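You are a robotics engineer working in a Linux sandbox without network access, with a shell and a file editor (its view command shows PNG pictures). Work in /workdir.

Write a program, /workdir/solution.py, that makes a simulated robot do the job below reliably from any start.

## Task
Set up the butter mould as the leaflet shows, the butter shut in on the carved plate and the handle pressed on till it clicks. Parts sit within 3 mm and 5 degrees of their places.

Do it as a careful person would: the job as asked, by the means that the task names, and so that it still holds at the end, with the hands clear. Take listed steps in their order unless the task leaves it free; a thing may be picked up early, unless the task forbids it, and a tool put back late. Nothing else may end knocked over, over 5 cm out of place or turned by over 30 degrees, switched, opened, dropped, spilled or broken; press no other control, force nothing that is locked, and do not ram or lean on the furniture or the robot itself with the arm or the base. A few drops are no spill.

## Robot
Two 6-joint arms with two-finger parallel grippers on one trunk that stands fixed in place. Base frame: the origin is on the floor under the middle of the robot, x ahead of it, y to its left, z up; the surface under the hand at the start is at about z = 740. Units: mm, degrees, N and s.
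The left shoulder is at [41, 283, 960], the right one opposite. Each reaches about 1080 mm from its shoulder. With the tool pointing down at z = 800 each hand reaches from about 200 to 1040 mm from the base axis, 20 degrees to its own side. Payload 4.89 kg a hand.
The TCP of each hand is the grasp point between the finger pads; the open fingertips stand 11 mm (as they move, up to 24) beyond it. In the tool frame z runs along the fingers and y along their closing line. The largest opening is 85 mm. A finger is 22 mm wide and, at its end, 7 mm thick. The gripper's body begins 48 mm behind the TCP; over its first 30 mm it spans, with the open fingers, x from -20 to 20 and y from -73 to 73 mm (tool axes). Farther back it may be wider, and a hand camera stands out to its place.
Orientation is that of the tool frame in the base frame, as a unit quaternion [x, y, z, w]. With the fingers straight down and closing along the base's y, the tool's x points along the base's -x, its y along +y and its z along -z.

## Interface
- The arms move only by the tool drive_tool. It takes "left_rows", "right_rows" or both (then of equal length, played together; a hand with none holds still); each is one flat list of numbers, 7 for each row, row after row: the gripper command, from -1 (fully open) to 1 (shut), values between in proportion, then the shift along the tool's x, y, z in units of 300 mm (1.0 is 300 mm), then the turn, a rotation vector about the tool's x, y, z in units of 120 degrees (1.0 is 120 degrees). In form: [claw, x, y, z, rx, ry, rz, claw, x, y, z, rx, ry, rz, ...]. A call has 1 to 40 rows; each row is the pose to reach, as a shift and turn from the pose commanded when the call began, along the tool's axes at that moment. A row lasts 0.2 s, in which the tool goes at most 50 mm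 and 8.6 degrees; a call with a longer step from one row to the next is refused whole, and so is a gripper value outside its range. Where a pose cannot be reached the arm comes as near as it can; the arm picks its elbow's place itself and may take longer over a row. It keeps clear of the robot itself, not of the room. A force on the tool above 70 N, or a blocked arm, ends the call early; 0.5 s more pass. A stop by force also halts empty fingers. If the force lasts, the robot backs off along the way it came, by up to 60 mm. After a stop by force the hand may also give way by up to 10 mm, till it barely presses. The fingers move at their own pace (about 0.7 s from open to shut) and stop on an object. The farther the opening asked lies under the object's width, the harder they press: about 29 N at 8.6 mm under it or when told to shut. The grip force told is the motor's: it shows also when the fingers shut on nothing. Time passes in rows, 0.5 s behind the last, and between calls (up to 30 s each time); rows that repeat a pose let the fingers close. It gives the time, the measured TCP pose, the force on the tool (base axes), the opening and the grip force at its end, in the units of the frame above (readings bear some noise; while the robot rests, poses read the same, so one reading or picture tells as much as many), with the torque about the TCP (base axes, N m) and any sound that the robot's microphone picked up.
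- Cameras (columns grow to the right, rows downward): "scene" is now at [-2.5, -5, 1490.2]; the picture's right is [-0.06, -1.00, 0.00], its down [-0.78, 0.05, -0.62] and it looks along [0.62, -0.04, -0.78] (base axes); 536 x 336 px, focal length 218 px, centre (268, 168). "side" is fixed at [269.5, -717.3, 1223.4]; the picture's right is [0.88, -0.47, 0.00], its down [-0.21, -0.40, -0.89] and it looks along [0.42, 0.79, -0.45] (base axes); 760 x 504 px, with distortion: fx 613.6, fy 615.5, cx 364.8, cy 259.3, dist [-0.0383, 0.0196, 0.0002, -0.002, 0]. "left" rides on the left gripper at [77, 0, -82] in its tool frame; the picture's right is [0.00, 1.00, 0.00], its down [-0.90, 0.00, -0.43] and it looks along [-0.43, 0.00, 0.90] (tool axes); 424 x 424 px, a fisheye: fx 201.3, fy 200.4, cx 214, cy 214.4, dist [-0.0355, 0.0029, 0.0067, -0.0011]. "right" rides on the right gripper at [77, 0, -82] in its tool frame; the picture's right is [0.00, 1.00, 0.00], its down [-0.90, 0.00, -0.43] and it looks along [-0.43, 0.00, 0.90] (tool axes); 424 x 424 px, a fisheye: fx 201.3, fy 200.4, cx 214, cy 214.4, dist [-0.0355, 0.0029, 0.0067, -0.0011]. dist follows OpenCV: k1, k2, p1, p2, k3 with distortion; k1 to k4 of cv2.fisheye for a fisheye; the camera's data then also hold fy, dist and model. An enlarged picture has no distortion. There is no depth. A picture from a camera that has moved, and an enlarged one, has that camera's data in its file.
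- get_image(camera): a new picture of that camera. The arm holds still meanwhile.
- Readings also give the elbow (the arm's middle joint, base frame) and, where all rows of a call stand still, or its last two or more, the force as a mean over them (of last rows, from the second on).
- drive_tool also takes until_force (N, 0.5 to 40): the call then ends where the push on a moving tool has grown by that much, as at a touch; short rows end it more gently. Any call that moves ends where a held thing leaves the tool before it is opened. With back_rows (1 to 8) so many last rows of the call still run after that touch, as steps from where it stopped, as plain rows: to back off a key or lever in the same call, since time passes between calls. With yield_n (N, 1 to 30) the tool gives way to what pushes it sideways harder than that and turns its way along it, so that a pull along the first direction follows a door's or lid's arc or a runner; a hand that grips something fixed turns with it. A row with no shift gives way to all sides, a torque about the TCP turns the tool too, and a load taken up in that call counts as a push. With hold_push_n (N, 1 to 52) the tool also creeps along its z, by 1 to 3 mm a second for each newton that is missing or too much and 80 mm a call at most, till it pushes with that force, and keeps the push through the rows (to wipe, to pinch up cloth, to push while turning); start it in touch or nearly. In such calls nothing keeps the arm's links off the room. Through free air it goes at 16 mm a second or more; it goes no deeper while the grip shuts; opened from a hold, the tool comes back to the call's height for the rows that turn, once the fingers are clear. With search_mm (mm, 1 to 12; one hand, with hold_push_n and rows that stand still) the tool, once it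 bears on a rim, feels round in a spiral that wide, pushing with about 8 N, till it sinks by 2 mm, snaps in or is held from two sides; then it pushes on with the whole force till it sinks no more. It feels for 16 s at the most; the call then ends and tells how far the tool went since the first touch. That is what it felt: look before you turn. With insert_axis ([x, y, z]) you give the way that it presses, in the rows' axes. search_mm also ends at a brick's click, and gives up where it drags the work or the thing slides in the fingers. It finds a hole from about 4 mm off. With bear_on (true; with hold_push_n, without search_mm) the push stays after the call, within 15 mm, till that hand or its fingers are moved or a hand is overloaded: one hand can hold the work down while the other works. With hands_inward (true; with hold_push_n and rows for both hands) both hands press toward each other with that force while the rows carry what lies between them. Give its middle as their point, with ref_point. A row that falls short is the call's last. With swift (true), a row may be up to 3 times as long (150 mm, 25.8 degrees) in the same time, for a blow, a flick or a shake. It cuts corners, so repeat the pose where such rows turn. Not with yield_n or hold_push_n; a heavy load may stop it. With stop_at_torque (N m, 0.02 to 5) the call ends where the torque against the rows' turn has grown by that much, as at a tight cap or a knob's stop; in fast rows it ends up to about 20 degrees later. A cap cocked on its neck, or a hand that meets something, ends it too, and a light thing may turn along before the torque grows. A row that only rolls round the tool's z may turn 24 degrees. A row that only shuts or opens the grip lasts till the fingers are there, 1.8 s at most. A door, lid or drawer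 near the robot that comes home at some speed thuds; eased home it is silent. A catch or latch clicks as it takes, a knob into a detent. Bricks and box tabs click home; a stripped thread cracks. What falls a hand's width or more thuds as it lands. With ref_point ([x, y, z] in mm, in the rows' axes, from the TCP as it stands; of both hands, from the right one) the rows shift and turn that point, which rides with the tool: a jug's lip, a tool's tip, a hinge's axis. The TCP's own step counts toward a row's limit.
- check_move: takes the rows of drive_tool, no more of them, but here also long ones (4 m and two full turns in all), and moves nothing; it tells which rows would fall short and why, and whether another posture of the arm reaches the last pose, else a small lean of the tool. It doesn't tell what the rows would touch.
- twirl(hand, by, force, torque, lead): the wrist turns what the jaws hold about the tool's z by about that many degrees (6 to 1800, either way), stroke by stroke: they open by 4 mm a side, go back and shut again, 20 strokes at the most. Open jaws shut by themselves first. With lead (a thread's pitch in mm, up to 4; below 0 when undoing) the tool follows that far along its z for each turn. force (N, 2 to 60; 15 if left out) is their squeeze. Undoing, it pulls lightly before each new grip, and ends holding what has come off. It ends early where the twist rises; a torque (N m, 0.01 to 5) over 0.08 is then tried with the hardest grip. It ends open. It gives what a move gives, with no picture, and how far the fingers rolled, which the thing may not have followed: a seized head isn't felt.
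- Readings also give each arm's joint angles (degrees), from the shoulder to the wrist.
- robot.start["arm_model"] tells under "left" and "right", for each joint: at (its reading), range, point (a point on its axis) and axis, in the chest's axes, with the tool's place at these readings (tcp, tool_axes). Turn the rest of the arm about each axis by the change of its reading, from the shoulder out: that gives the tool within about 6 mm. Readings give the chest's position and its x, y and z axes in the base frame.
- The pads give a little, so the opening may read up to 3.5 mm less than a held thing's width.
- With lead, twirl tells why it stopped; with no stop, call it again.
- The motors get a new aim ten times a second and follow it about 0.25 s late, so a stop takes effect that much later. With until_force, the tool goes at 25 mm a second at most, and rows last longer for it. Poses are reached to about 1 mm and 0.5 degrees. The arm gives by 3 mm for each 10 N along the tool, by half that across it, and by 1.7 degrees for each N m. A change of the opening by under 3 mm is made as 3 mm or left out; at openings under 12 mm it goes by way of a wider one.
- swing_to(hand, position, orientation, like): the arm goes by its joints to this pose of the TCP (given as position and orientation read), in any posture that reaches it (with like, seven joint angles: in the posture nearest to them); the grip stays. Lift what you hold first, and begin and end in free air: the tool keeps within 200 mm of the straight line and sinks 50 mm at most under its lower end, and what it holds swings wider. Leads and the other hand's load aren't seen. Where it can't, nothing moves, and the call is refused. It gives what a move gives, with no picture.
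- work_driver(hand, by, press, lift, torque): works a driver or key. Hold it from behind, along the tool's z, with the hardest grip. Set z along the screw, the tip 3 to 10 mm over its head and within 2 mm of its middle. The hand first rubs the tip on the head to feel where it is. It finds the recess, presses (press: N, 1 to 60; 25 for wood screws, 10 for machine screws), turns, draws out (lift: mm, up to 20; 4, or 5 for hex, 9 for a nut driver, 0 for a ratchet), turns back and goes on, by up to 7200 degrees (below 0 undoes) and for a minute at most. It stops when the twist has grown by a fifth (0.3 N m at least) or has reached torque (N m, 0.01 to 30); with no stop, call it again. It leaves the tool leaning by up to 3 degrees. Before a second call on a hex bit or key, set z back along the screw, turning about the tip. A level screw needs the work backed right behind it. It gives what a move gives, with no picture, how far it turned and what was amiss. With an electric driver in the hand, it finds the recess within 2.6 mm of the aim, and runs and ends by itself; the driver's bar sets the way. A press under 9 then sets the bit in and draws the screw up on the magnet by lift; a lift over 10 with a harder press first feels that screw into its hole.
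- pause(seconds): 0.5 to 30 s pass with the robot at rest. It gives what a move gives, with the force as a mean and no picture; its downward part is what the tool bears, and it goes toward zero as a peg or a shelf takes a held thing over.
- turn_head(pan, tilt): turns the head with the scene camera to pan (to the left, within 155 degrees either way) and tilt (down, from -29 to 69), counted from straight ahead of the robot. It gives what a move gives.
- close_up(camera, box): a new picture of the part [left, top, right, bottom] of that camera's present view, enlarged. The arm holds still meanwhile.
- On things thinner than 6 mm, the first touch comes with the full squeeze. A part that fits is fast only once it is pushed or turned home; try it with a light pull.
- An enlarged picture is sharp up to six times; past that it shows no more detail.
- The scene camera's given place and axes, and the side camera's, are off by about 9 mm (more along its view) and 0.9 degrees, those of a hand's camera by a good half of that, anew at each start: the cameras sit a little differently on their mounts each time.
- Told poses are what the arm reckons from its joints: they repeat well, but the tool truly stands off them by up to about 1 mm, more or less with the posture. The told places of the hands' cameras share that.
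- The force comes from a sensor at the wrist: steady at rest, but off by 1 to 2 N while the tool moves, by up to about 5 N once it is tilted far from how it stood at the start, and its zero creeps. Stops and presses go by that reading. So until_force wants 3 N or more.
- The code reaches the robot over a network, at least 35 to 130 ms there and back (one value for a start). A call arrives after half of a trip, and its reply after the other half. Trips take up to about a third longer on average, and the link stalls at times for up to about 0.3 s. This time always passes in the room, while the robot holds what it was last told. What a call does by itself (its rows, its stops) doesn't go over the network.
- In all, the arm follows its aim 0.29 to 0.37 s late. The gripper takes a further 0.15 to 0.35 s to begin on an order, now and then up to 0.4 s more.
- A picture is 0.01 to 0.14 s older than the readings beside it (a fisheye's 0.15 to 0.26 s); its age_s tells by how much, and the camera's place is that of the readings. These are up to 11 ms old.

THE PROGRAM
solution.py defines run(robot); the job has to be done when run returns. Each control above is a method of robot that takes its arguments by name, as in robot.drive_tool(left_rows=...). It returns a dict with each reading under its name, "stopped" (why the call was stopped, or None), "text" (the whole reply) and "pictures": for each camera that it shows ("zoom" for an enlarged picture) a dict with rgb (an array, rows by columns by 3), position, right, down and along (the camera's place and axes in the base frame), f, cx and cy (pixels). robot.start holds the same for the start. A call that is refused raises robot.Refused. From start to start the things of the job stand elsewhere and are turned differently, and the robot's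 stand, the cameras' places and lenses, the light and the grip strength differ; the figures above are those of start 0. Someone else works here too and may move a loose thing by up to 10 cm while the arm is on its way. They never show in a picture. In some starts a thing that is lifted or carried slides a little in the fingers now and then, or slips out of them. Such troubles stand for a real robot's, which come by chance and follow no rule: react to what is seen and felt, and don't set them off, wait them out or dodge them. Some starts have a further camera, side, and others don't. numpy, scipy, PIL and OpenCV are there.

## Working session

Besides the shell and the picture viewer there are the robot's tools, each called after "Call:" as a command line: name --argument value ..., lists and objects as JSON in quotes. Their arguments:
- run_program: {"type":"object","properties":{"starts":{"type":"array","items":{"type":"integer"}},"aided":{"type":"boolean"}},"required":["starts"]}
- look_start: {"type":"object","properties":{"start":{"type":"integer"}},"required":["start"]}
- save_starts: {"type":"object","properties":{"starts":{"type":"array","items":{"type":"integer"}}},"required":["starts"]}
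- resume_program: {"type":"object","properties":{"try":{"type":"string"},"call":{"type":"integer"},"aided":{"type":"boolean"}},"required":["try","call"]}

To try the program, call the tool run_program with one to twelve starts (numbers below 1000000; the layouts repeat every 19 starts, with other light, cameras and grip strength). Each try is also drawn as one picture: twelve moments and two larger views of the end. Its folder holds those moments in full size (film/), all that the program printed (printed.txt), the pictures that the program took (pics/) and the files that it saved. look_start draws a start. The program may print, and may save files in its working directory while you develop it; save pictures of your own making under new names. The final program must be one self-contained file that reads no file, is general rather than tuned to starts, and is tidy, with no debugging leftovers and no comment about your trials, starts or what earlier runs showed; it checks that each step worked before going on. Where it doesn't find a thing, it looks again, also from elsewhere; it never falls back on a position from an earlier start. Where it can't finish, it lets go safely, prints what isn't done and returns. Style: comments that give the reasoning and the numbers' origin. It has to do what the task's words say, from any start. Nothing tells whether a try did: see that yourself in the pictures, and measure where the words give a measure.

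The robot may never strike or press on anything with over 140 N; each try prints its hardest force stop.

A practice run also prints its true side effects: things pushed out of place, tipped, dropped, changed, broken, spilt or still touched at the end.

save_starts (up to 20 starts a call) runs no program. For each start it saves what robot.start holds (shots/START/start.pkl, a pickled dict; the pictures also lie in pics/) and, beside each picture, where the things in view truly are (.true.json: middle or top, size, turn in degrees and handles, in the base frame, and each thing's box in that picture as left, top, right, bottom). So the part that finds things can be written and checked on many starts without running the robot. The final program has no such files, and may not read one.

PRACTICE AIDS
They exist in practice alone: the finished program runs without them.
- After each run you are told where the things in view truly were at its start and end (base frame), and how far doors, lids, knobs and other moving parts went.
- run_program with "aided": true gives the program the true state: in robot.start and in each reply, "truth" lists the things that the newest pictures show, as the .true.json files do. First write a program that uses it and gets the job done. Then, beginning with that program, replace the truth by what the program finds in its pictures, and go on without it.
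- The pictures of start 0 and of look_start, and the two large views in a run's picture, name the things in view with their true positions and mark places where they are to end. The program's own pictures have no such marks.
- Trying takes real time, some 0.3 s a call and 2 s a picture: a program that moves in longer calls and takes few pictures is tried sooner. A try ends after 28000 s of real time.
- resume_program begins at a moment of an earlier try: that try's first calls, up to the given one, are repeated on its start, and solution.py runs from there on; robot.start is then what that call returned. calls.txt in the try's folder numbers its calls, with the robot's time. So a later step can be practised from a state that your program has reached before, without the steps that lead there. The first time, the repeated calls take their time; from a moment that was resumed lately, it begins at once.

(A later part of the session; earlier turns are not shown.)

```bash
cd /workdir; ls; wc -l src/*.py
```

```text
__pycache__
build.py
cal_left_cam.pkl
cal_left_tool.pkl
cal_right_cam.pkl
cal_right_tool.pkl
calls.py
chk.py
dev.py
devrun.py
draw.py
e1.py
ed.py
exp1.py
exp2.py
exp3.py
exp4.py
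exp5.py
exp6.py
exp7.py
exp8.py
exp9.py
harness.py
load.py
pics
runs
shots
solution.py
src
src_v1
src_v2
src_v3
src_v4
src_v5
src_v6
start0
t1.py
t10.py
t11.py
t12.py
t13.py
t14.py
t15.py
t16.py
t17.py
t18.py
t19.py
t2.py
t20.py
t21.py
t22.py
t23.py
t24.py
t25.py
t26.py
t27.py
t28.py
t29.py
t3.py
t30.py
t31.py
t32.py
t33.py
t34.py
t35.py
t36.py
t37.py
t38.py
t39.py
t4.py
t40.py
t41.py
t42.py
t5.py
t6.py
t7.py
t8.py
t9.py
v
vis0.py
  237 src/a_geometry.py
  121 src/b_things.py
  422 src/c_vision.py
  193 src/d_hand.py
  234 src/e_plan.py
  277 src/f_job.py
  288 src/g_work.py
 1772 total
```

```bash
cd /workdir; cat src/a_geometry.py src/b_things.py
```

```text
import copy
import itertools
from contextlib import suppress
from dataclasses import dataclass
from functools import cache, cached_property

import cv2
import numpy as np
from scipy.spatial import ConvexHull, cKDTree
from scipy.spatial.transform import Rotation

# ---------------------------------------------------------------- poses (4 x 4, mm)

X, Y, Z = np.eye(3)
DOWN = np.diag([-1.0, 1.0, -1.0])        # fingers down, closing along y, camera toward the robot
inv = np.linalg.inv


def turn(axis, degrees):
    return Rotation.from_rotvec(np.radians(degrees) * np.asarray(axis, float)).as_matrix()


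def pose(p=(0, 0, 0), R=np.eye(3)):
    T = np.eye(4)
    T[:3, :3], T[:3, 3] = R, p
    return T


def twist(x):
    """The pose for a shift (mm) and a rotation vector (radians)."""
    return pose(x[:3], Rotation.from_rotvec(x[3:]).as_matrix())


def untwist(T):
    return np.r_[T[:3, 3], Rotation.from_matrix(T[:3, :3]).as_rotvec()]


def moved(T, shift):
    return pose(shift) @ T


def backed(tool, distance):
    return tool @ pose((0, 0, -distance))


def apply(T, points):
    return np.asarray(points, float) @ T[:3, :3].T + T[:3, 3]


def into(T, points):
    """Base-frame points in the frame of this pose."""
    return (points - T[:3, 3]) @ T[:3, :3]


def unit(v):
    return v / (np.linalg.norm(v, axis=-1, keepdims=True) + 1e-12)


def dot(a, b):
    return np.einsum("...i,...i", a, b)


def angle(a, b):
    return np.degrees(np.arccos(np.clip(unit(a) @ unit(b), -1, 1)))


def apart(A, B):
    """Distance (mm) and angle (degrees) between two poses."""
    x = untwist(inv(A) @ B)
    return np.linalg.norm(x[:3]), np.degrees(np.linalg.norm(x[3:]))


def swing(a, b):
    """The least rotation that takes direction a to direction b."""
    axis = np.cross(a, b)
    if np.linalg.norm(axis) < 1e-9:
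        axis = np.cross(a, X if abs(a[0]) < 0.9 else Y)
    return turn(unit(axis), angle(a, b))


def tool_down(yaw=0.0, pitch=0.0):
    """Tool axes; a negative pitch leans the hand away from its camera, which then rides on top."""
    return turn(Z, yaw) @ DOWN @ turn(Y, -pitch)


def lean_and_yaw(R):
    """Splits tool axes into a lean from the vertical (rotation vector) and a yaw (degrees)."""
    lean = swing(-Z, R[:, 2])
    flat = lean.T @ R @ DOWN
    return Rotation.from_matrix(lean).as_rotvec(), np.degrees(np.arctan2(flat[1, 0], flat[0, 0]))


def yaw_of(tool):
    return lean_and_yaw(tool[:3, :3])[1]


def line(start, goal, step=45.0, degrees=8.0):
    """Tool poses along a straight line. The yaw never wraps, which keeps the wrist off its stops."""
    (lean0, yaw0), (lean1, yaw1) = lean_and_yaw(start[:3, :3]), lean_and_yaw(goal[:3, :3])
    shift = goal[:3, 3] - start[:3, 3]
    turning = np.degrees(np.linalg.norm(lean1 - lean0)) + abs(yaw1 - yaw0)
    count = int(np.ceil(max(np.linalg.norm(shift) / step, turning / degrees, 1)))
    return [pose(start[:3, 3] + t * shift, Rotation.from_rotvec(lean0 + t * (lean1 - lean0)).as_matrix()
                 @ tool_down(yaw0 + t * (yaw1 - yaw0))) for t in np.arange(1, count + 1) / count]


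def grid(*axes):
    return np.stack(np.meshgrid(*axes, indexing="ij"), -1).reshape(-1, len(axes))


# ---------------------------------------------------------------- shapes

def block(low, high):
    """A convex solid as outward normals and offsets."""
    return np.vstack([np.eye(3), -np.eye(3)]), np.r_[high, np.negative(low)].astype(float)


def wire(low, high, spacing=7.0):
    """Points along the twelve edges of a block."""
    runs = [np.linspace(a, b, int((b - a) / spacing) + 2) for a, b in zip(low, high)]
    return np.vstack([grid(*(run if i == axis else run[[0, -1]] for i, run in enumerate(runs)))
                      for axis in range(3)])


class Shape:
    """A thing's edges, as samples to look for in pictures, and the convex solids that it fills."""

    def __init__(self, spacing=4.0):
        self.samples = np.zeros((0, 14))     # point, direction, both faces' normals, rounding, smooth
        self.solids, self.lengths, self.spacing = [], [], spacing

    @property
    def points(self):
        return self.samples[:, :3]

    @cached_property
    def core(self):
        """A lattice of points well inside the thing."""
        low, high = self.points.min(0), self.points.max(0)
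        lattice = grid(*(np.linspace(a + 3, b - 3, int((b - a) / 6) + 2) for a, b in zip(low, high)))
        return lattice[depth_in([(self, np.eye(4))], lattice) > 2]

    @cached_property
    def hull(self):
        return self.points[ConvexHull(self.points).vertices]

    def around(self, T, margin):
        """The corners of a box about the thing, larger by this margin."""
        return apply(T, grid(*zip(self.points.min(0) - margin, self.points.max(0) + margin)))

    def edge(self, a, b, n1, n2, rounding=0.0, smooth=False):
        a, b = np.array(a, float), np.array(b, float)
        # A wall seen edge-on is placed by its short cross edges alone, so these get more samples.
        length = np.linalg.norm(b - a)
        count = max(5 if length > 9 else 1, round(length / (2.5 if smooth else self.spacing)))
        rows = [np.r_[a + (b - a) * (i + 1) / (count + 1), unit(b - a), n1, n2, rounding, smooth]
                for i in range(count)]
        self.samples = np.vstack([self.samples, rows])
        self.lengths += [length / count] * count

    def prism(self, outline, width, rounding):
        """Edges of an anticlockwise outline in x and z, drawn out to this width along y."""
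        corners = np.array([(x, 0, z) for x, z in outline], float)
        normals = unit(np.cross(Y, np.roll(corners, -1, 0) - corners))
        half = Y * width / 2
        for i, a in enumerate(corners):
            b = corners[(i + 1) % len(corners)]
            for side in (-1, 1):
                self.edge(a + side * half, b + side * half, normals[i], side * Y, rounding)
            square = np.cross(normals[i - 1], normals[i])[1] < -0.9       # hollows and chamfers are sharp
            self.edge(a - half, a + half, normals[i - 1], normals[i], rounding * square)
        return self

    def box(self, length, width, foot, top, rounding):
        x = length / 2
        self.solids.append(block((-x, -width / 2, foot), (x, width / 2, top)))
        return self.prism([(-x, foot), (x, foot), (x, top), (-x, top)], width, rounding)

    def lathe(self, profile, sides=40):
        """A turned body about z from its (radius, z) profile, listed from the foot up."""
        profile = np.array(profile, float)
        steps = np.diff(profile, axis=0)
        slopes = np.vstack([(0, -1), unit(np.c_[steps[:, 1], -steps[:, 0]]), (0, 1)])
        spokes = [turn(Z, a)[:, 0] for a in np.arange(2 * sides) * 180 / sides]

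        def at(pair, k):
            return pair[0] * spokes[k % (2 * sides)] + pair[1] * Z

        for i, ring in enumerate(profile):
            for k in range(0, 2 * sides, 2):
                if slopes[i][0] * slopes[i + 1][1] > slopes[i][1] * slopes[i + 1][0]:
                    self.edge(at(ring, k - 1), at(ring, k + 1), at(slopes[i], k), at(slopes[i + 1], k))
                if i:
                    self.edge(at(profile[i - 1], k), at(ring, k), at(slopes[i], k - 1),
                              at(slopes[i], k + 1), smooth=True)
            if i and steps[i - 1][1] > 0:
                normals = np.array([at(slopes[i], k) for k in range(0, 2 * sides, 4)] + [Z, -Z])
                self.solids.append((normals, np.r_[np.full(sides // 2, slopes[i] @ ring),
                                                   ring[1], -profile[i - 1][1]]))
        return self


def wall(length, height, slot_at, slots_up):
    """A 10 mm board with two chamfered slots, 11 mm wide and 28 mm deep, in its top or bottom edge."""
    x, z = length / 2, height / 2
    a, b, floor, c = slot_at + 5.5, slot_at - 5.5, z - 28, 1.5
    half = np.array([(x, -z), (x, z), (a + c, z), (a, z - c), (a, floor), (b, floor), (b, z - c), (b - c, z)])
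    outline = np.vstack([half, half[::-1] * (-1, 1)])
    sign = 1 if slots_up else -1
    shape = Shape().prism(sign * outline, 10, 0.8)
    for x0, x1, z0, z1 in ((-x, x, -z, floor), (-x, -a, floor, z), (-b, b, floor, z), (a, x, floor, z)):
        z0, z1 = sorted((sign * z0, sign * z1))
        shape.solids.append(block((x0, -5, z0), (x1, 5, z1)))
    return shape


def depth_in(things, points):
    """How deep each point lies in any of these (shape, pose) things; outside it is negative."""
    depth = np.full(len(points), -1e3)
    for shape, T in things:
        local = into(T, points).T
        for normals, offsets in shape.solids:
            depth = np.maximum(depth, (offsets[:, None] - normals @ local).min(0))
    return depth


def hidden(things, points, eye, grow):
    """Which points these (shape, pose) things, grown by so many mm, hide from the eye."""
    result = np.zeros(len(points), bool)
    for shape, T in things:
        start = into(T, points).T
        ray = into(T, eye)[:, None] - start
        for normals, offsets in shape.solids:
            rate = normals @ ray + 1e-9
            cross = (offsets[:, None] + grow - normals @ start) / rate
            result |= np.where(rate < 0, cross, 0).max(0) < np.where(rate > 0, cross, 1).min(0)
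    return result


# ---------------------------------------------------------------- the things, by their measured sizes

def tip_reach(gap):
    """How far the fingertips stand beyond the TCP; measured by touching a flat top."""
    return np.interp(gap, (0, 25, 38, 46, 60, 85), (24, 23.8, 22.5, 21.6, 18.8, 10.8))


@cache
def gripper(gap, camera=True):
    """The hand in its own frame, a little oversize: fingertips, linkages, body, wrist and camera."""
    tip, half = tip_reach(gap), gap / 2
    span = 64 + 9 * gap / 85
    blocks = [((-20, -12, -78), (20, 12, -56))]
    blocks += [((-x, -y, -200), (x, y, -78)) for x, y in ((52, 22), (42, 42), (22, 52))]
    for side in (-1, 1):
        for x, inner, outer, z0, z1 in ((11, half, half + 8, tip - 14, tip),
                                        (11, half, half + 14, tip - 38, tip - 14),
                                        (19, max(half - 6, min(half, 10)), min(half + 38, span), -48, tip - 36),
                                        (20, 12, span, -78, -48)):
            y0, y1 = sorted((side * inner, side * outer))
            blocks.append(((-x, y0, z0), (x, y1, z1)))
    if camera:
        blocks.append(((40, -25, -135), (102, 25, -74)))
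    shape = Shape()
    shape.solids = [block(*corners) for corners in blocks]
    shape.samples = np.vstack([wire(*corners) for corners in blocks])
    return shape


def butter(width):
    return Shape().box(89, width, -17, 17, 2.8)


def cuts(*corners):
    """These blocks and their mirror images across x = 0."""
    shape = Shape()
    shape.solids = [(normals * (side, 1, 1), offsets)
                    for normals, offsets in itertools.starmap(block, corners) for side in (-1, 1)]
    return shape


# The slab's frame is the middle of its top, with the grooves along y and x away from the robot.
SLAB = Shape().box(125, 180, -26, 0, 0)
BOARD_Z, TABLE_Z = -26, -38
PLATE = Shape().box(90, 46, -1, 9, 0.8).box(60, 24, -9, -1, 0.8)
SIDE = wall(150, 68, 51, True)
END = wall(104, 56, 29, False)
BUTTER = butter(45)
PRESSER = Shape().box(90, 46, -19, 3, 1.5).lathe([(6, 3), (6, 17.5), (4.5, 19)], 20)
HANDLE = Shape().lathe([(13, -21), (13, -1), (19, 5), (19, 15), (11, 21)])


class Kind:
    """A kind of part. Its frame: x along its length, y across it, z up as it sits in the mould.

    colour: ranges of log(red / green), log(blue / green) and log(green), against the slab's white.
    rests: for each way that it can lie on a flat top, the direction in its frame that then points up.
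    grips: (closing axis, in degrees about x from y; width; place of the middle along that axis).
    entry: how far above its seat it first meets the mould; fall: how far above it may be let go."""

    def __init__(self, name, shape, colour, rests, grips=(), entry=0, fall=0):
        self.name, self.shape, self.colour, self.rests = name, shape, colour, rests
        self.grips, self.entry, self.fall = grips, entry, fall
        self.soft, self.round = shape is BUTTER, shape is HANDLE
        # The rotations that leave it as it was; a round part's in steps.
        spins = [turn(Z, a) for a in range(0, 360, 15 if self.round else 180)]
        self.likenesses = spins + [R @ turn(X, 180) for R in spins if self.soft]

    def degrees(self, A, B):
        """The angle between two poses of it, as far as it shows."""
        if self.round:
            return angle(A[:3, 2], B[:3, 2])
        cosine = max(np.trace(A[:3, :3].T @ B[:3, :3] @ R) - 1 for R in self.likenesses) / 2
        return np.degrees(np.arccos(np.clip(cosine, -1, 1)))

    def alike(self, A, B, distance, degrees):
        return np.linalg.norm((A - B)[:3, 3]) < distance and self.degrees(A, B) < degrees


WHITE = ((-0.12, 0.12), (-0.15, 0.15), (-0.5, 0.5))
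BEECH = ((0.15, 0.33), (-0.58, -0.28), (-1.3, -0.1))
CHERRY = ((0.3, 0.55), (-0.7, -0.28), (-1.8, -0.4))
YELLOW = ((0.0, 0.12), (-0.75, -0.35), (-0.7, 0.3))

MARBLE_SLAB = Kind("slab", SLAB, WHITE, [Z])
CARVED_PLATE = Kind("carved plate", PLATE, CHERRY, [Z, -Z, X, Y], [(0, 46, 0), (90, 10, 4), (90, 18, 0)], entry=8)
LONG_SIDE = Kind("long side", SIDE, BEECH, [Z, -Z, X, Y], [(0, 10, 0), (90, 68, 0)], entry=12)
SHORT_END = Kind("short end", END, CHERRY, [Z, -Z, X, Y], [(0, 10, 0), (90, 56, 0)], entry=56)
# The fingers don't fit between the walls, so butter and presser slide the last bit down between them.
# Where the butter lies tilted, with an edge in the air, it can also be taken across its diagonal.
BUTTER_PAT = Kind("butter", BUTTER, YELLOW, [Z, X, Y], [(0, 45, 0), (90, 34, 0), (37, 53, 0), (-37, 53, 0)],
                  entry=46, fall=29)
# Overturned, the presser leans on its peg and a long or a short edge.
MOULD_PRESSER = Kind("presser", PRESSER, BEECH, [Z, X, Y, turn(X, 139)[2], turn(Y, 158)[2]],
                     [(0, 46, 0), (90, 22, -8)], entry=12, fall=4)
# On its side the handle lies on the rims of its foot and its head, 14 degrees off the level.
PRESSER_HANDLE = Kind("handle", HANDLE, CHERRY, [Z, -Z, turn(Y, 76)[2]], [(0, 38, 0), (0, 26, 0)], entry=16)

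# The leaflet's steps in its order, with each part's seat in the slab's frame.
ALONG = turn(Z, 90)
STEPS = [(CARVED_PLATE, pose((0, 0, 1), ALONG)),
         (LONG_SIDE, pose((29, 0, 22), ALONG)), (LONG_SIDE, pose((-29, 0, 22), ALONG)),
         (SHORT_END, pose((0, -51, 28))), (SHORT_END, pose((0, 51, 28))),
         (BUTTER_PAT, pose((0, 0, 27), ALONG)),
         (MOULD_PRESSER, pose((0, 0, 63), ALONG)),
         (PRESSER_HANDLE, pose((0, 0, 87)))]

# What stands about the mould and is only to be kept clear of. Each has its frame on the table top.
TABLE = Shape(500).box(3000, 3000, -50, 0, 0)
BOARD = Shape(8).box(300, 600, 0, 12, 0)
COUNTER = Shape(8).box(608, 608, 0, 164, 0)
LEAFLET = Shape(8).prism([(0, 0), (182, 0), (182, 260)], 420, 0)
LEAFLET.solids = [(np.array([unit(np.array([-260, 0, 182])), X, Y, -Y, -Z]), np.array([0, 182, 210, 210, 0]))]
# In the board's frame: its two racks, and in their slots the walls in the order of the steps.
RACKS = {Shape().box(108, 172, 12, 24, 0): pose((-60, 200, 0)), Shape().box(108, 126, 12, 24, 0): pose((65, 200, 0))}
# The grooves and the pocket in the slab, and the slots in the racks.
HOLLOWS = {SLAB: cuts(((22, -77, -12), (36, 77, 9)), ((0, -32, -8), (14, 32, 9))),
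           **{rack: cuts(((23, -half, 12), (37, half, 33))) for rack, half in zip(RACKS, (78, 55))}}
SLOTS = [pose((x, 200, 12 + z), ALONG) for x, z in ((-30, 34), (-90, 34), (35, 28), (95, 28))]
```

```bash
cd /workdir; cat src/e_plan.py
```

```text
# ---------------------------------------------------------------- planning

LIFT = 30           # mm straight up after a grip, which clears the racks
HOVER = 22          # mm over the first possible touch, in case the part has slid down in the fingers
CLEARANCE = 1.5     # mm between the fingers and what is not to be gripped; the arm is true to about 1
SLACK = 6           # mm that a part may be let go higher than planned, if it sits deeper in the fingers


class Room:
    """The (shape, pose) things that a hand and its load have to keep clear of."""

    def __init__(self, things):
        self.things = things
        self.clouds = [apply(T, shape.points) for shape, T in things]
        self.bounds = [(cloud.min(0) - (6, 6, 200), cloud.max(0) + 6) for cloud in self.clouds]

    def touches(self, shape, T, margin):
        """Convex solids overlap only where an edge of one runs through the other."""
        cloud = apply(T, shape.points)
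        low, high = cloud.min(0) - margin, cloud.max(0) + margin
        for thing, theirs, (a, b) in zip(self.things, self.clouds, self.bounds):
            if (a < high).all() and (b > low).all():
                mine = cloud[((cloud > a - margin) & (cloud < b + margin)).all(1)]
                theirs = theirs[((theirs > low) & (theirs < high)).all(1)]
                if (depth_in([thing], mine) > -margin).any() or (depth_in([(shape, T)], theirs) > -margin).any():
                    return True
        return False

    def admits(self, hand, T):
        """Whether the arm reaches the pose with its wrist (62 mm about each housing) in free air."""
        knuckles = hand.arm.knuckles(T)
        return knuckles is not None and depth_in(self.things, knuckles).max() < -62 - 10

    def route(self, hand, goal):
        """Waypoints to the goal, as low as is safe, since what slips out should not fall far."""
        # The fingers open or close on the way, and grow longer as they close.
        fingers = {gripper(round(hand.gap)), gripper(round(hand.gap if hand.load else hand.asked))}

        def free(a, b, margin):
            poses = [T for T in line(a, b, 15, 6) if min(apart(T, end)[0] for end in (hand.aim, goal)) > 20]
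            return not any(any(self.touches(shape, T, margin) for shape in fingers) or hand.load
                           and self.touches(hand.load.kind.shape, T @ hand.held, 1.4 * margin) for T in poses)

        def aloft(T, z, inward):
            """Over T; nearer to the shoulder where the arm is too short for that."""
            way = unit((hand.arm.points[1] - T[:3, 3]) * (1, 1, 0))
            tries = (moved(T, (z - T[2, 3]) * Z + d * way) for d in range(inward, 200, 10))
            return next((U for U in tries if hand.arm.knuckles(U) is not None), T)

        if not hand.load and free(hand.aim, goal, 10):
            return [goal]
        # Margins for the ways up, across and down. Close beside something the upright ones have to be narrow,
        # and where the hand is all but touching, straight up is still the best way out.
        margins = (10, 10, 10), (0.5, 10, 0.5), (-30, 10, 0.5)
        for margins, rise, inward in itertools.product(margins, range(0, 260, 20), (0, 60)):
            z = max(hand.aim[2, 3], goal[2, 3]) + rise
            way = [hand.aim, aloft(hand.aim, z, inward), aloft(goal, z, inward), goal]
            if all(map(free, way, way[1:], margins)):
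                return way[1:]
        raise Trouble(f"the {hand.name} hand has no clear way")


@cache
def grasps(kind, grip):
    """The ways to hold a part by one pair of faces: tool poses in its frame, and a cost for a poor hold."""
    shape, (axis, width, middle) = kind.shape, grip
    axis = turn(X, axis) @ Y
    plane, span = np.array([X, np.cross(X, axis)]), np.arange(-150, 151)
    faces = [depth_in([(shape, np.eye(4))], grid(span, span) @ plane + (middle + side * (width / 2 - 1.2)) * axis) > 0
             for side in (-1, 1)]
    faces = np.logical_and(*faces).reshape(len(span), -1)
    # Each point stands for 5.5 mm2. The last row stays free: in a deeper grip the palm hides a wall's far end.
    pad = grid(np.linspace(-9.6, 9.6, 8), [0], np.arange(-1, -24, -2.0))
    tools, costs = [], []
    for degrees in range(0, 360, 6):
        x = turn(axis, degrees) @ X
        R = np.c_[x, axis, np.cross(x, axis)]
        across, _, deep = np.abs(shape.points @ R).max(0)
        tips = grid(np.arange(-(across // 9), across // 9 + 1) * 9, [middle],
                    np.arange(-(deep // 2), deep // 2 + 1) * 2) @ R.T
        cells = np.round((tips[:, None] + pad @ R.T) @ plane.T).astype(int) - span[0]
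        touch = faces[cells[..., 0], cells[..., 1]]
        good = (touch.sum(1) > 5) & ~touch[:, pad[:, 2] < -22].any(1)
        tips, touch = tips[good], touch[good]
        contact = touch @ pad / touch.sum(1)[:, None]
        # A hold far from the centre of mass lets the part turn between the pads.
        lever = np.linalg.norm(np.cross(tips + contact @ R.T - shape.core.mean(0), axis), axis=1)
        cost = 2 * np.exp(-5.5 * touch.sum(1) / 200) + (lever / (15 if kind.soft else 50)) ** 2 + contact[:, 2] / 200
        for flip in (np.eye(3), turn(Z, 180)):
            tools += [pose(tip - tip_reach(width) * R[:, 2], R @ flip) for tip in tips]
            costs += list(cost)
    return np.array(tools), np.array(costs)


def steps_to_upright(kind, up):
    """How many times a part with this side up has to be set down before it stands as in the mould.

    The fingers can't span its length, so it is only ever turned about y or z, a quarter at a time."""
    if (abs(up[2]) if kind.soft else up[2]) > 0.75:
        return 0
    return 1 if (up[2] > -0.5 if kind.round else abs(up[0]) > 0.75) else 2


def resting_side(kind, up):
    """The side that comes up when a part held with this side up is let go on a flat top."""
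    return max((rest @ R for rest in kind.rests for R in kind.likenesses), key=lambda side: side @ up)


@dataclass
class Transfer:
    """One pick and place: to the seat, or else to a free spot, to turn the part over or fetch it nearer."""
    hand: Hand
    to_seat: bool
    pick: np.ndarray     # the tool's pose
    held: np.ndarray     # the part's pose in the tool's frame
    up: np.ndarray       # the side of the part that is to end up on top
    roll: float          # degrees by which the pads meet the part askew
    width: float         # of the part between the pads, once they lie flat on it
    span: float          # of the part along the closing line, as it lies
    opening: int


class Planner:
    """Finds the cheapest transfers that take a part at pose T to its seat, or a step toward that."""

    def __init__(self, kind, T, seat, room, spots):
        self.kind, self.T, self.seat, self.room, self.spots = kind, T, seat, room, spots

    def aims(self, up, by_edges, roll):
        """(to the seat or not, the side to end on top, the cost of the steps still to come)."""
        kind, steps = self.kind, steps_to_upright(self.kind, up)
        # With a finger under one edge it can only be set down on the other, and tips flat when let go.
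        fetch = [(False, up if by_edges else resting_side(kind, up), 3.5 + 2.5 * steps)]
        if by_edges or roll:
            return fetch
        sides = [Z, resting_side(kind, X), resting_side(kind, -X)] + ([] if kind.round else [-Z])
        return ([(True, side, 0) for side in ([Z, -Z] if kind.soft else [Z])]
                + [(False, side, 2.5 + 2.5 * steps_to_upright(kind, side))
                   for side in sides if steps_to_upright(kind, side) < steps] + fetch)

    def options(self):
        """(cost, the part's pose, the tool's in its frame, width, roll, aim), the cheapest first."""
        kind, found = self.kind, []
        variants = [(self.T @ pose(R=spin), 0, grip) for grip in kind.grips
                    for spin in (kind.likenesses if kind.round else [np.eye(3)])]
        if not kind.round:
            # At the end of the arm's reach the pads may have to meet the part askew. That is good for a fetch
            # only, and by more than 16 degrees they would squeeze it out.
            variants += [(self.T, roll, grip) for grip in kind.grips if grip[0] != 90 for roll in (-16, -8, 8, 16)]
        for T, roll, grip in variants:
            tools, poor = grasps(kind, grip)
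            # Askew, one face lies lower, and its finger has to reach that much deeper.
            tools = tools @ pose((0, 0, grip[1] / 2 * np.sin(np.radians(abs(roll)))))
            tools[:, :3] = Rotation.from_rotvec(np.radians(roll) * tools[:, :3, 0]).as_matrix() @ tools[:, :3]

            def lean(up, spare):
                """The tool's lean with this side of the part up; endless where it reaches far under the part."""
                local = up @ tools[:, :3]
                lowest = local[:, 3] + (local[:, :3] @ gripper(grip[1]).hull.T).min(1)
                clear = (lowest > (kind.shape.points @ up).min() + spare) & (np.abs(local[:, 1]) < 0.6)
                return np.where(clear, np.degrees(np.arccos(np.clip(-local[:, 2], -1, 1))), np.inf)

            picking = lean(T[2, :3], -8)
            # With the camera toward the robot the wrist is in the middle of its range.
            base = poor + abs(roll) / 10 + 0.5 * (picking / 30) ** 2 + 0.15 * tools[:, :3, 0] @ T[0, :3]
            for to_seat, up, extra in self.aims(T[2, :3], grip[0] % 90, roll):
                placing = lean(up, CLEARANCE)
                cost = base + extra + (1.2 if to_seat else 0.2) * (placing / 30) * (placing / 30 + 0.4)
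                usable = (picking < 63) & (placing < (41 if to_seat else 63))
                found += [(cost[i], T, tools[i], grip[1], roll, to_seat, up) for i in np.flatnonzero(usable)]
        return sorted(found, key=lambda option: option[0])

    def can_release(self, tool, width):
        return not any(self.room.touches(gripper(round(width) + wider), backed(tool, d), CLEARANCE)
                       for wider, d in ((RELEASE, 0), (0, 0), (RELEASE, 25), (RELEASE, APPROACH)))

    def fall(self, place, width, most):
        """How far above its place the tool has to stop for the fingers to open freely; None if too far."""
        return next((rise for rise in range(most + 1) if self.can_release(moved(place, rise * Z), width)), None)

    def goals(self, hand, to_seat, up, held, width, start, slack=0):
        """Poses of the part in which the hand that holds it so can set it down; the handiest first."""
        kind, G = self.kind, inv(held)
        if to_seat:
            groups = [[T for T in (self.seat @ pose(R=R) for R in kind.likenesses) if T[2, :3] @ up > 0.9]]
        else:
            foot = (kind.shape.points @ up).min()
            groups = ([pose(spot - foot * Z, turn(Z, a) @ swing(up, Z)) for a in range(0, 360, 30)]
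                      for spot in self.spots)
        for group in groups:
            for T in sorted(group, key=lambda T: abs(yaw_of(T @ G)) + 0.6 * abs(yaw_of(T @ G) - yaw_of(start))):
                if (self.can_release(moved(T @ G, (to_seat * kind.fall + slack) * Z), width)
                        and all(self.room.admits(hand, moved(T @ G, rise * Z))
                                for rise in (to_seat * kind.fall, to_seat * kind.entry + HOVER))):
                    yield T

    def transfers(self, hands):
        shape = self.kind.shape
        itself, fits_in_hand = Room([(shape, np.eye(4))]), {}
        for _, T, G, width, roll, to_seat, up in self.options():
            pick, span = T @ G, round(np.ptp(shape.points @ G[:3, 1])) if roll else width
            if G.tobytes() not in fits_in_hand:
                fits_in_hand[G.tobytes()] = not itself.touches(gripper(span + 3), G, -0.5)
            if not fits_in_hand[G.tobytes()] or self.room.touches(gripper(span), pick, CLEARANCE):
                continue
            able = [hand for hand in hands
                    if all(self.room.admits(hand, U) for U in (pick, backed(pick, APPROACH), moved(pick, LIFT * Z)))]
            openings = (opening for opening in (min(85, span + 24), span + 10) if span + 10 <= opening <= 85
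                        and not any(self.room.touches(gripper(opening), backed(pick, d), 1.5) for d in (0, 25, 50)))
            opening = next(openings, None) if able else None
            for hand in able if opening else ():
                if next(self.goals(hand, to_seat, up, inv(G), width, pick), None) is not None:
                    yield Transfer(hand, to_seat, pick, inv(G), up, roll, width, span, opening)

    def shoves(self, hands):
        """(hand, the tool's pose behind the part, the part's shift) for pushes along a free way, the shortest first."""
        shape, T, fingers = self.kind.shape, self.T, gripper(0)
        centre, itself = apply(T, shape.core.mean(0)), Room([(shape, T)])
        heading = np.degrees(np.arctan2(*T[1::-1, np.argmin(np.abs(T[2, :2]))]))
        for distance, lean, way, yaw in itertools.product((40, 80), (0, 35), range(0, 360, 45), (0, 90)):
            way, yaw = turn(Z, heading + way) @ X, (heading + way + yaw + 90) % 180 - 90
            R = turn(Y, -lean) @ tool_down(yaw)
            behind = (pose(centre - back * way - tip_reach(0) * R[:, 2] - 2 * Z, R) for back in range(10, 120, 2))
            start = next((U for U in behind if not itself.touches(fingers, U, 5)), None)
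            shifts = [step * way for step in range(0, distance + 1, 10)]
            if (start is None or np.linalg.norm((centre + shifts[-1] - self.seat[:3, 3])[:2]) > 300
                    or any(sticks_in(shape, moved(T, shift), self.room.things) for shift in shifts)):
                continue
            tools = [backed(start, 25), backed(start, APPROACH)] + [moved(start, shift + 6 * way) for shift in shifts]
            if not any(self.room.touches(fingers, U, CLEARANCE) for U in [start] + tools):
                yield from ((hand, start, shifts[-1]) for hand in hands
                            if all(self.room.admits(hand, U) for U in (start, tools[1], tools[-1])))
```

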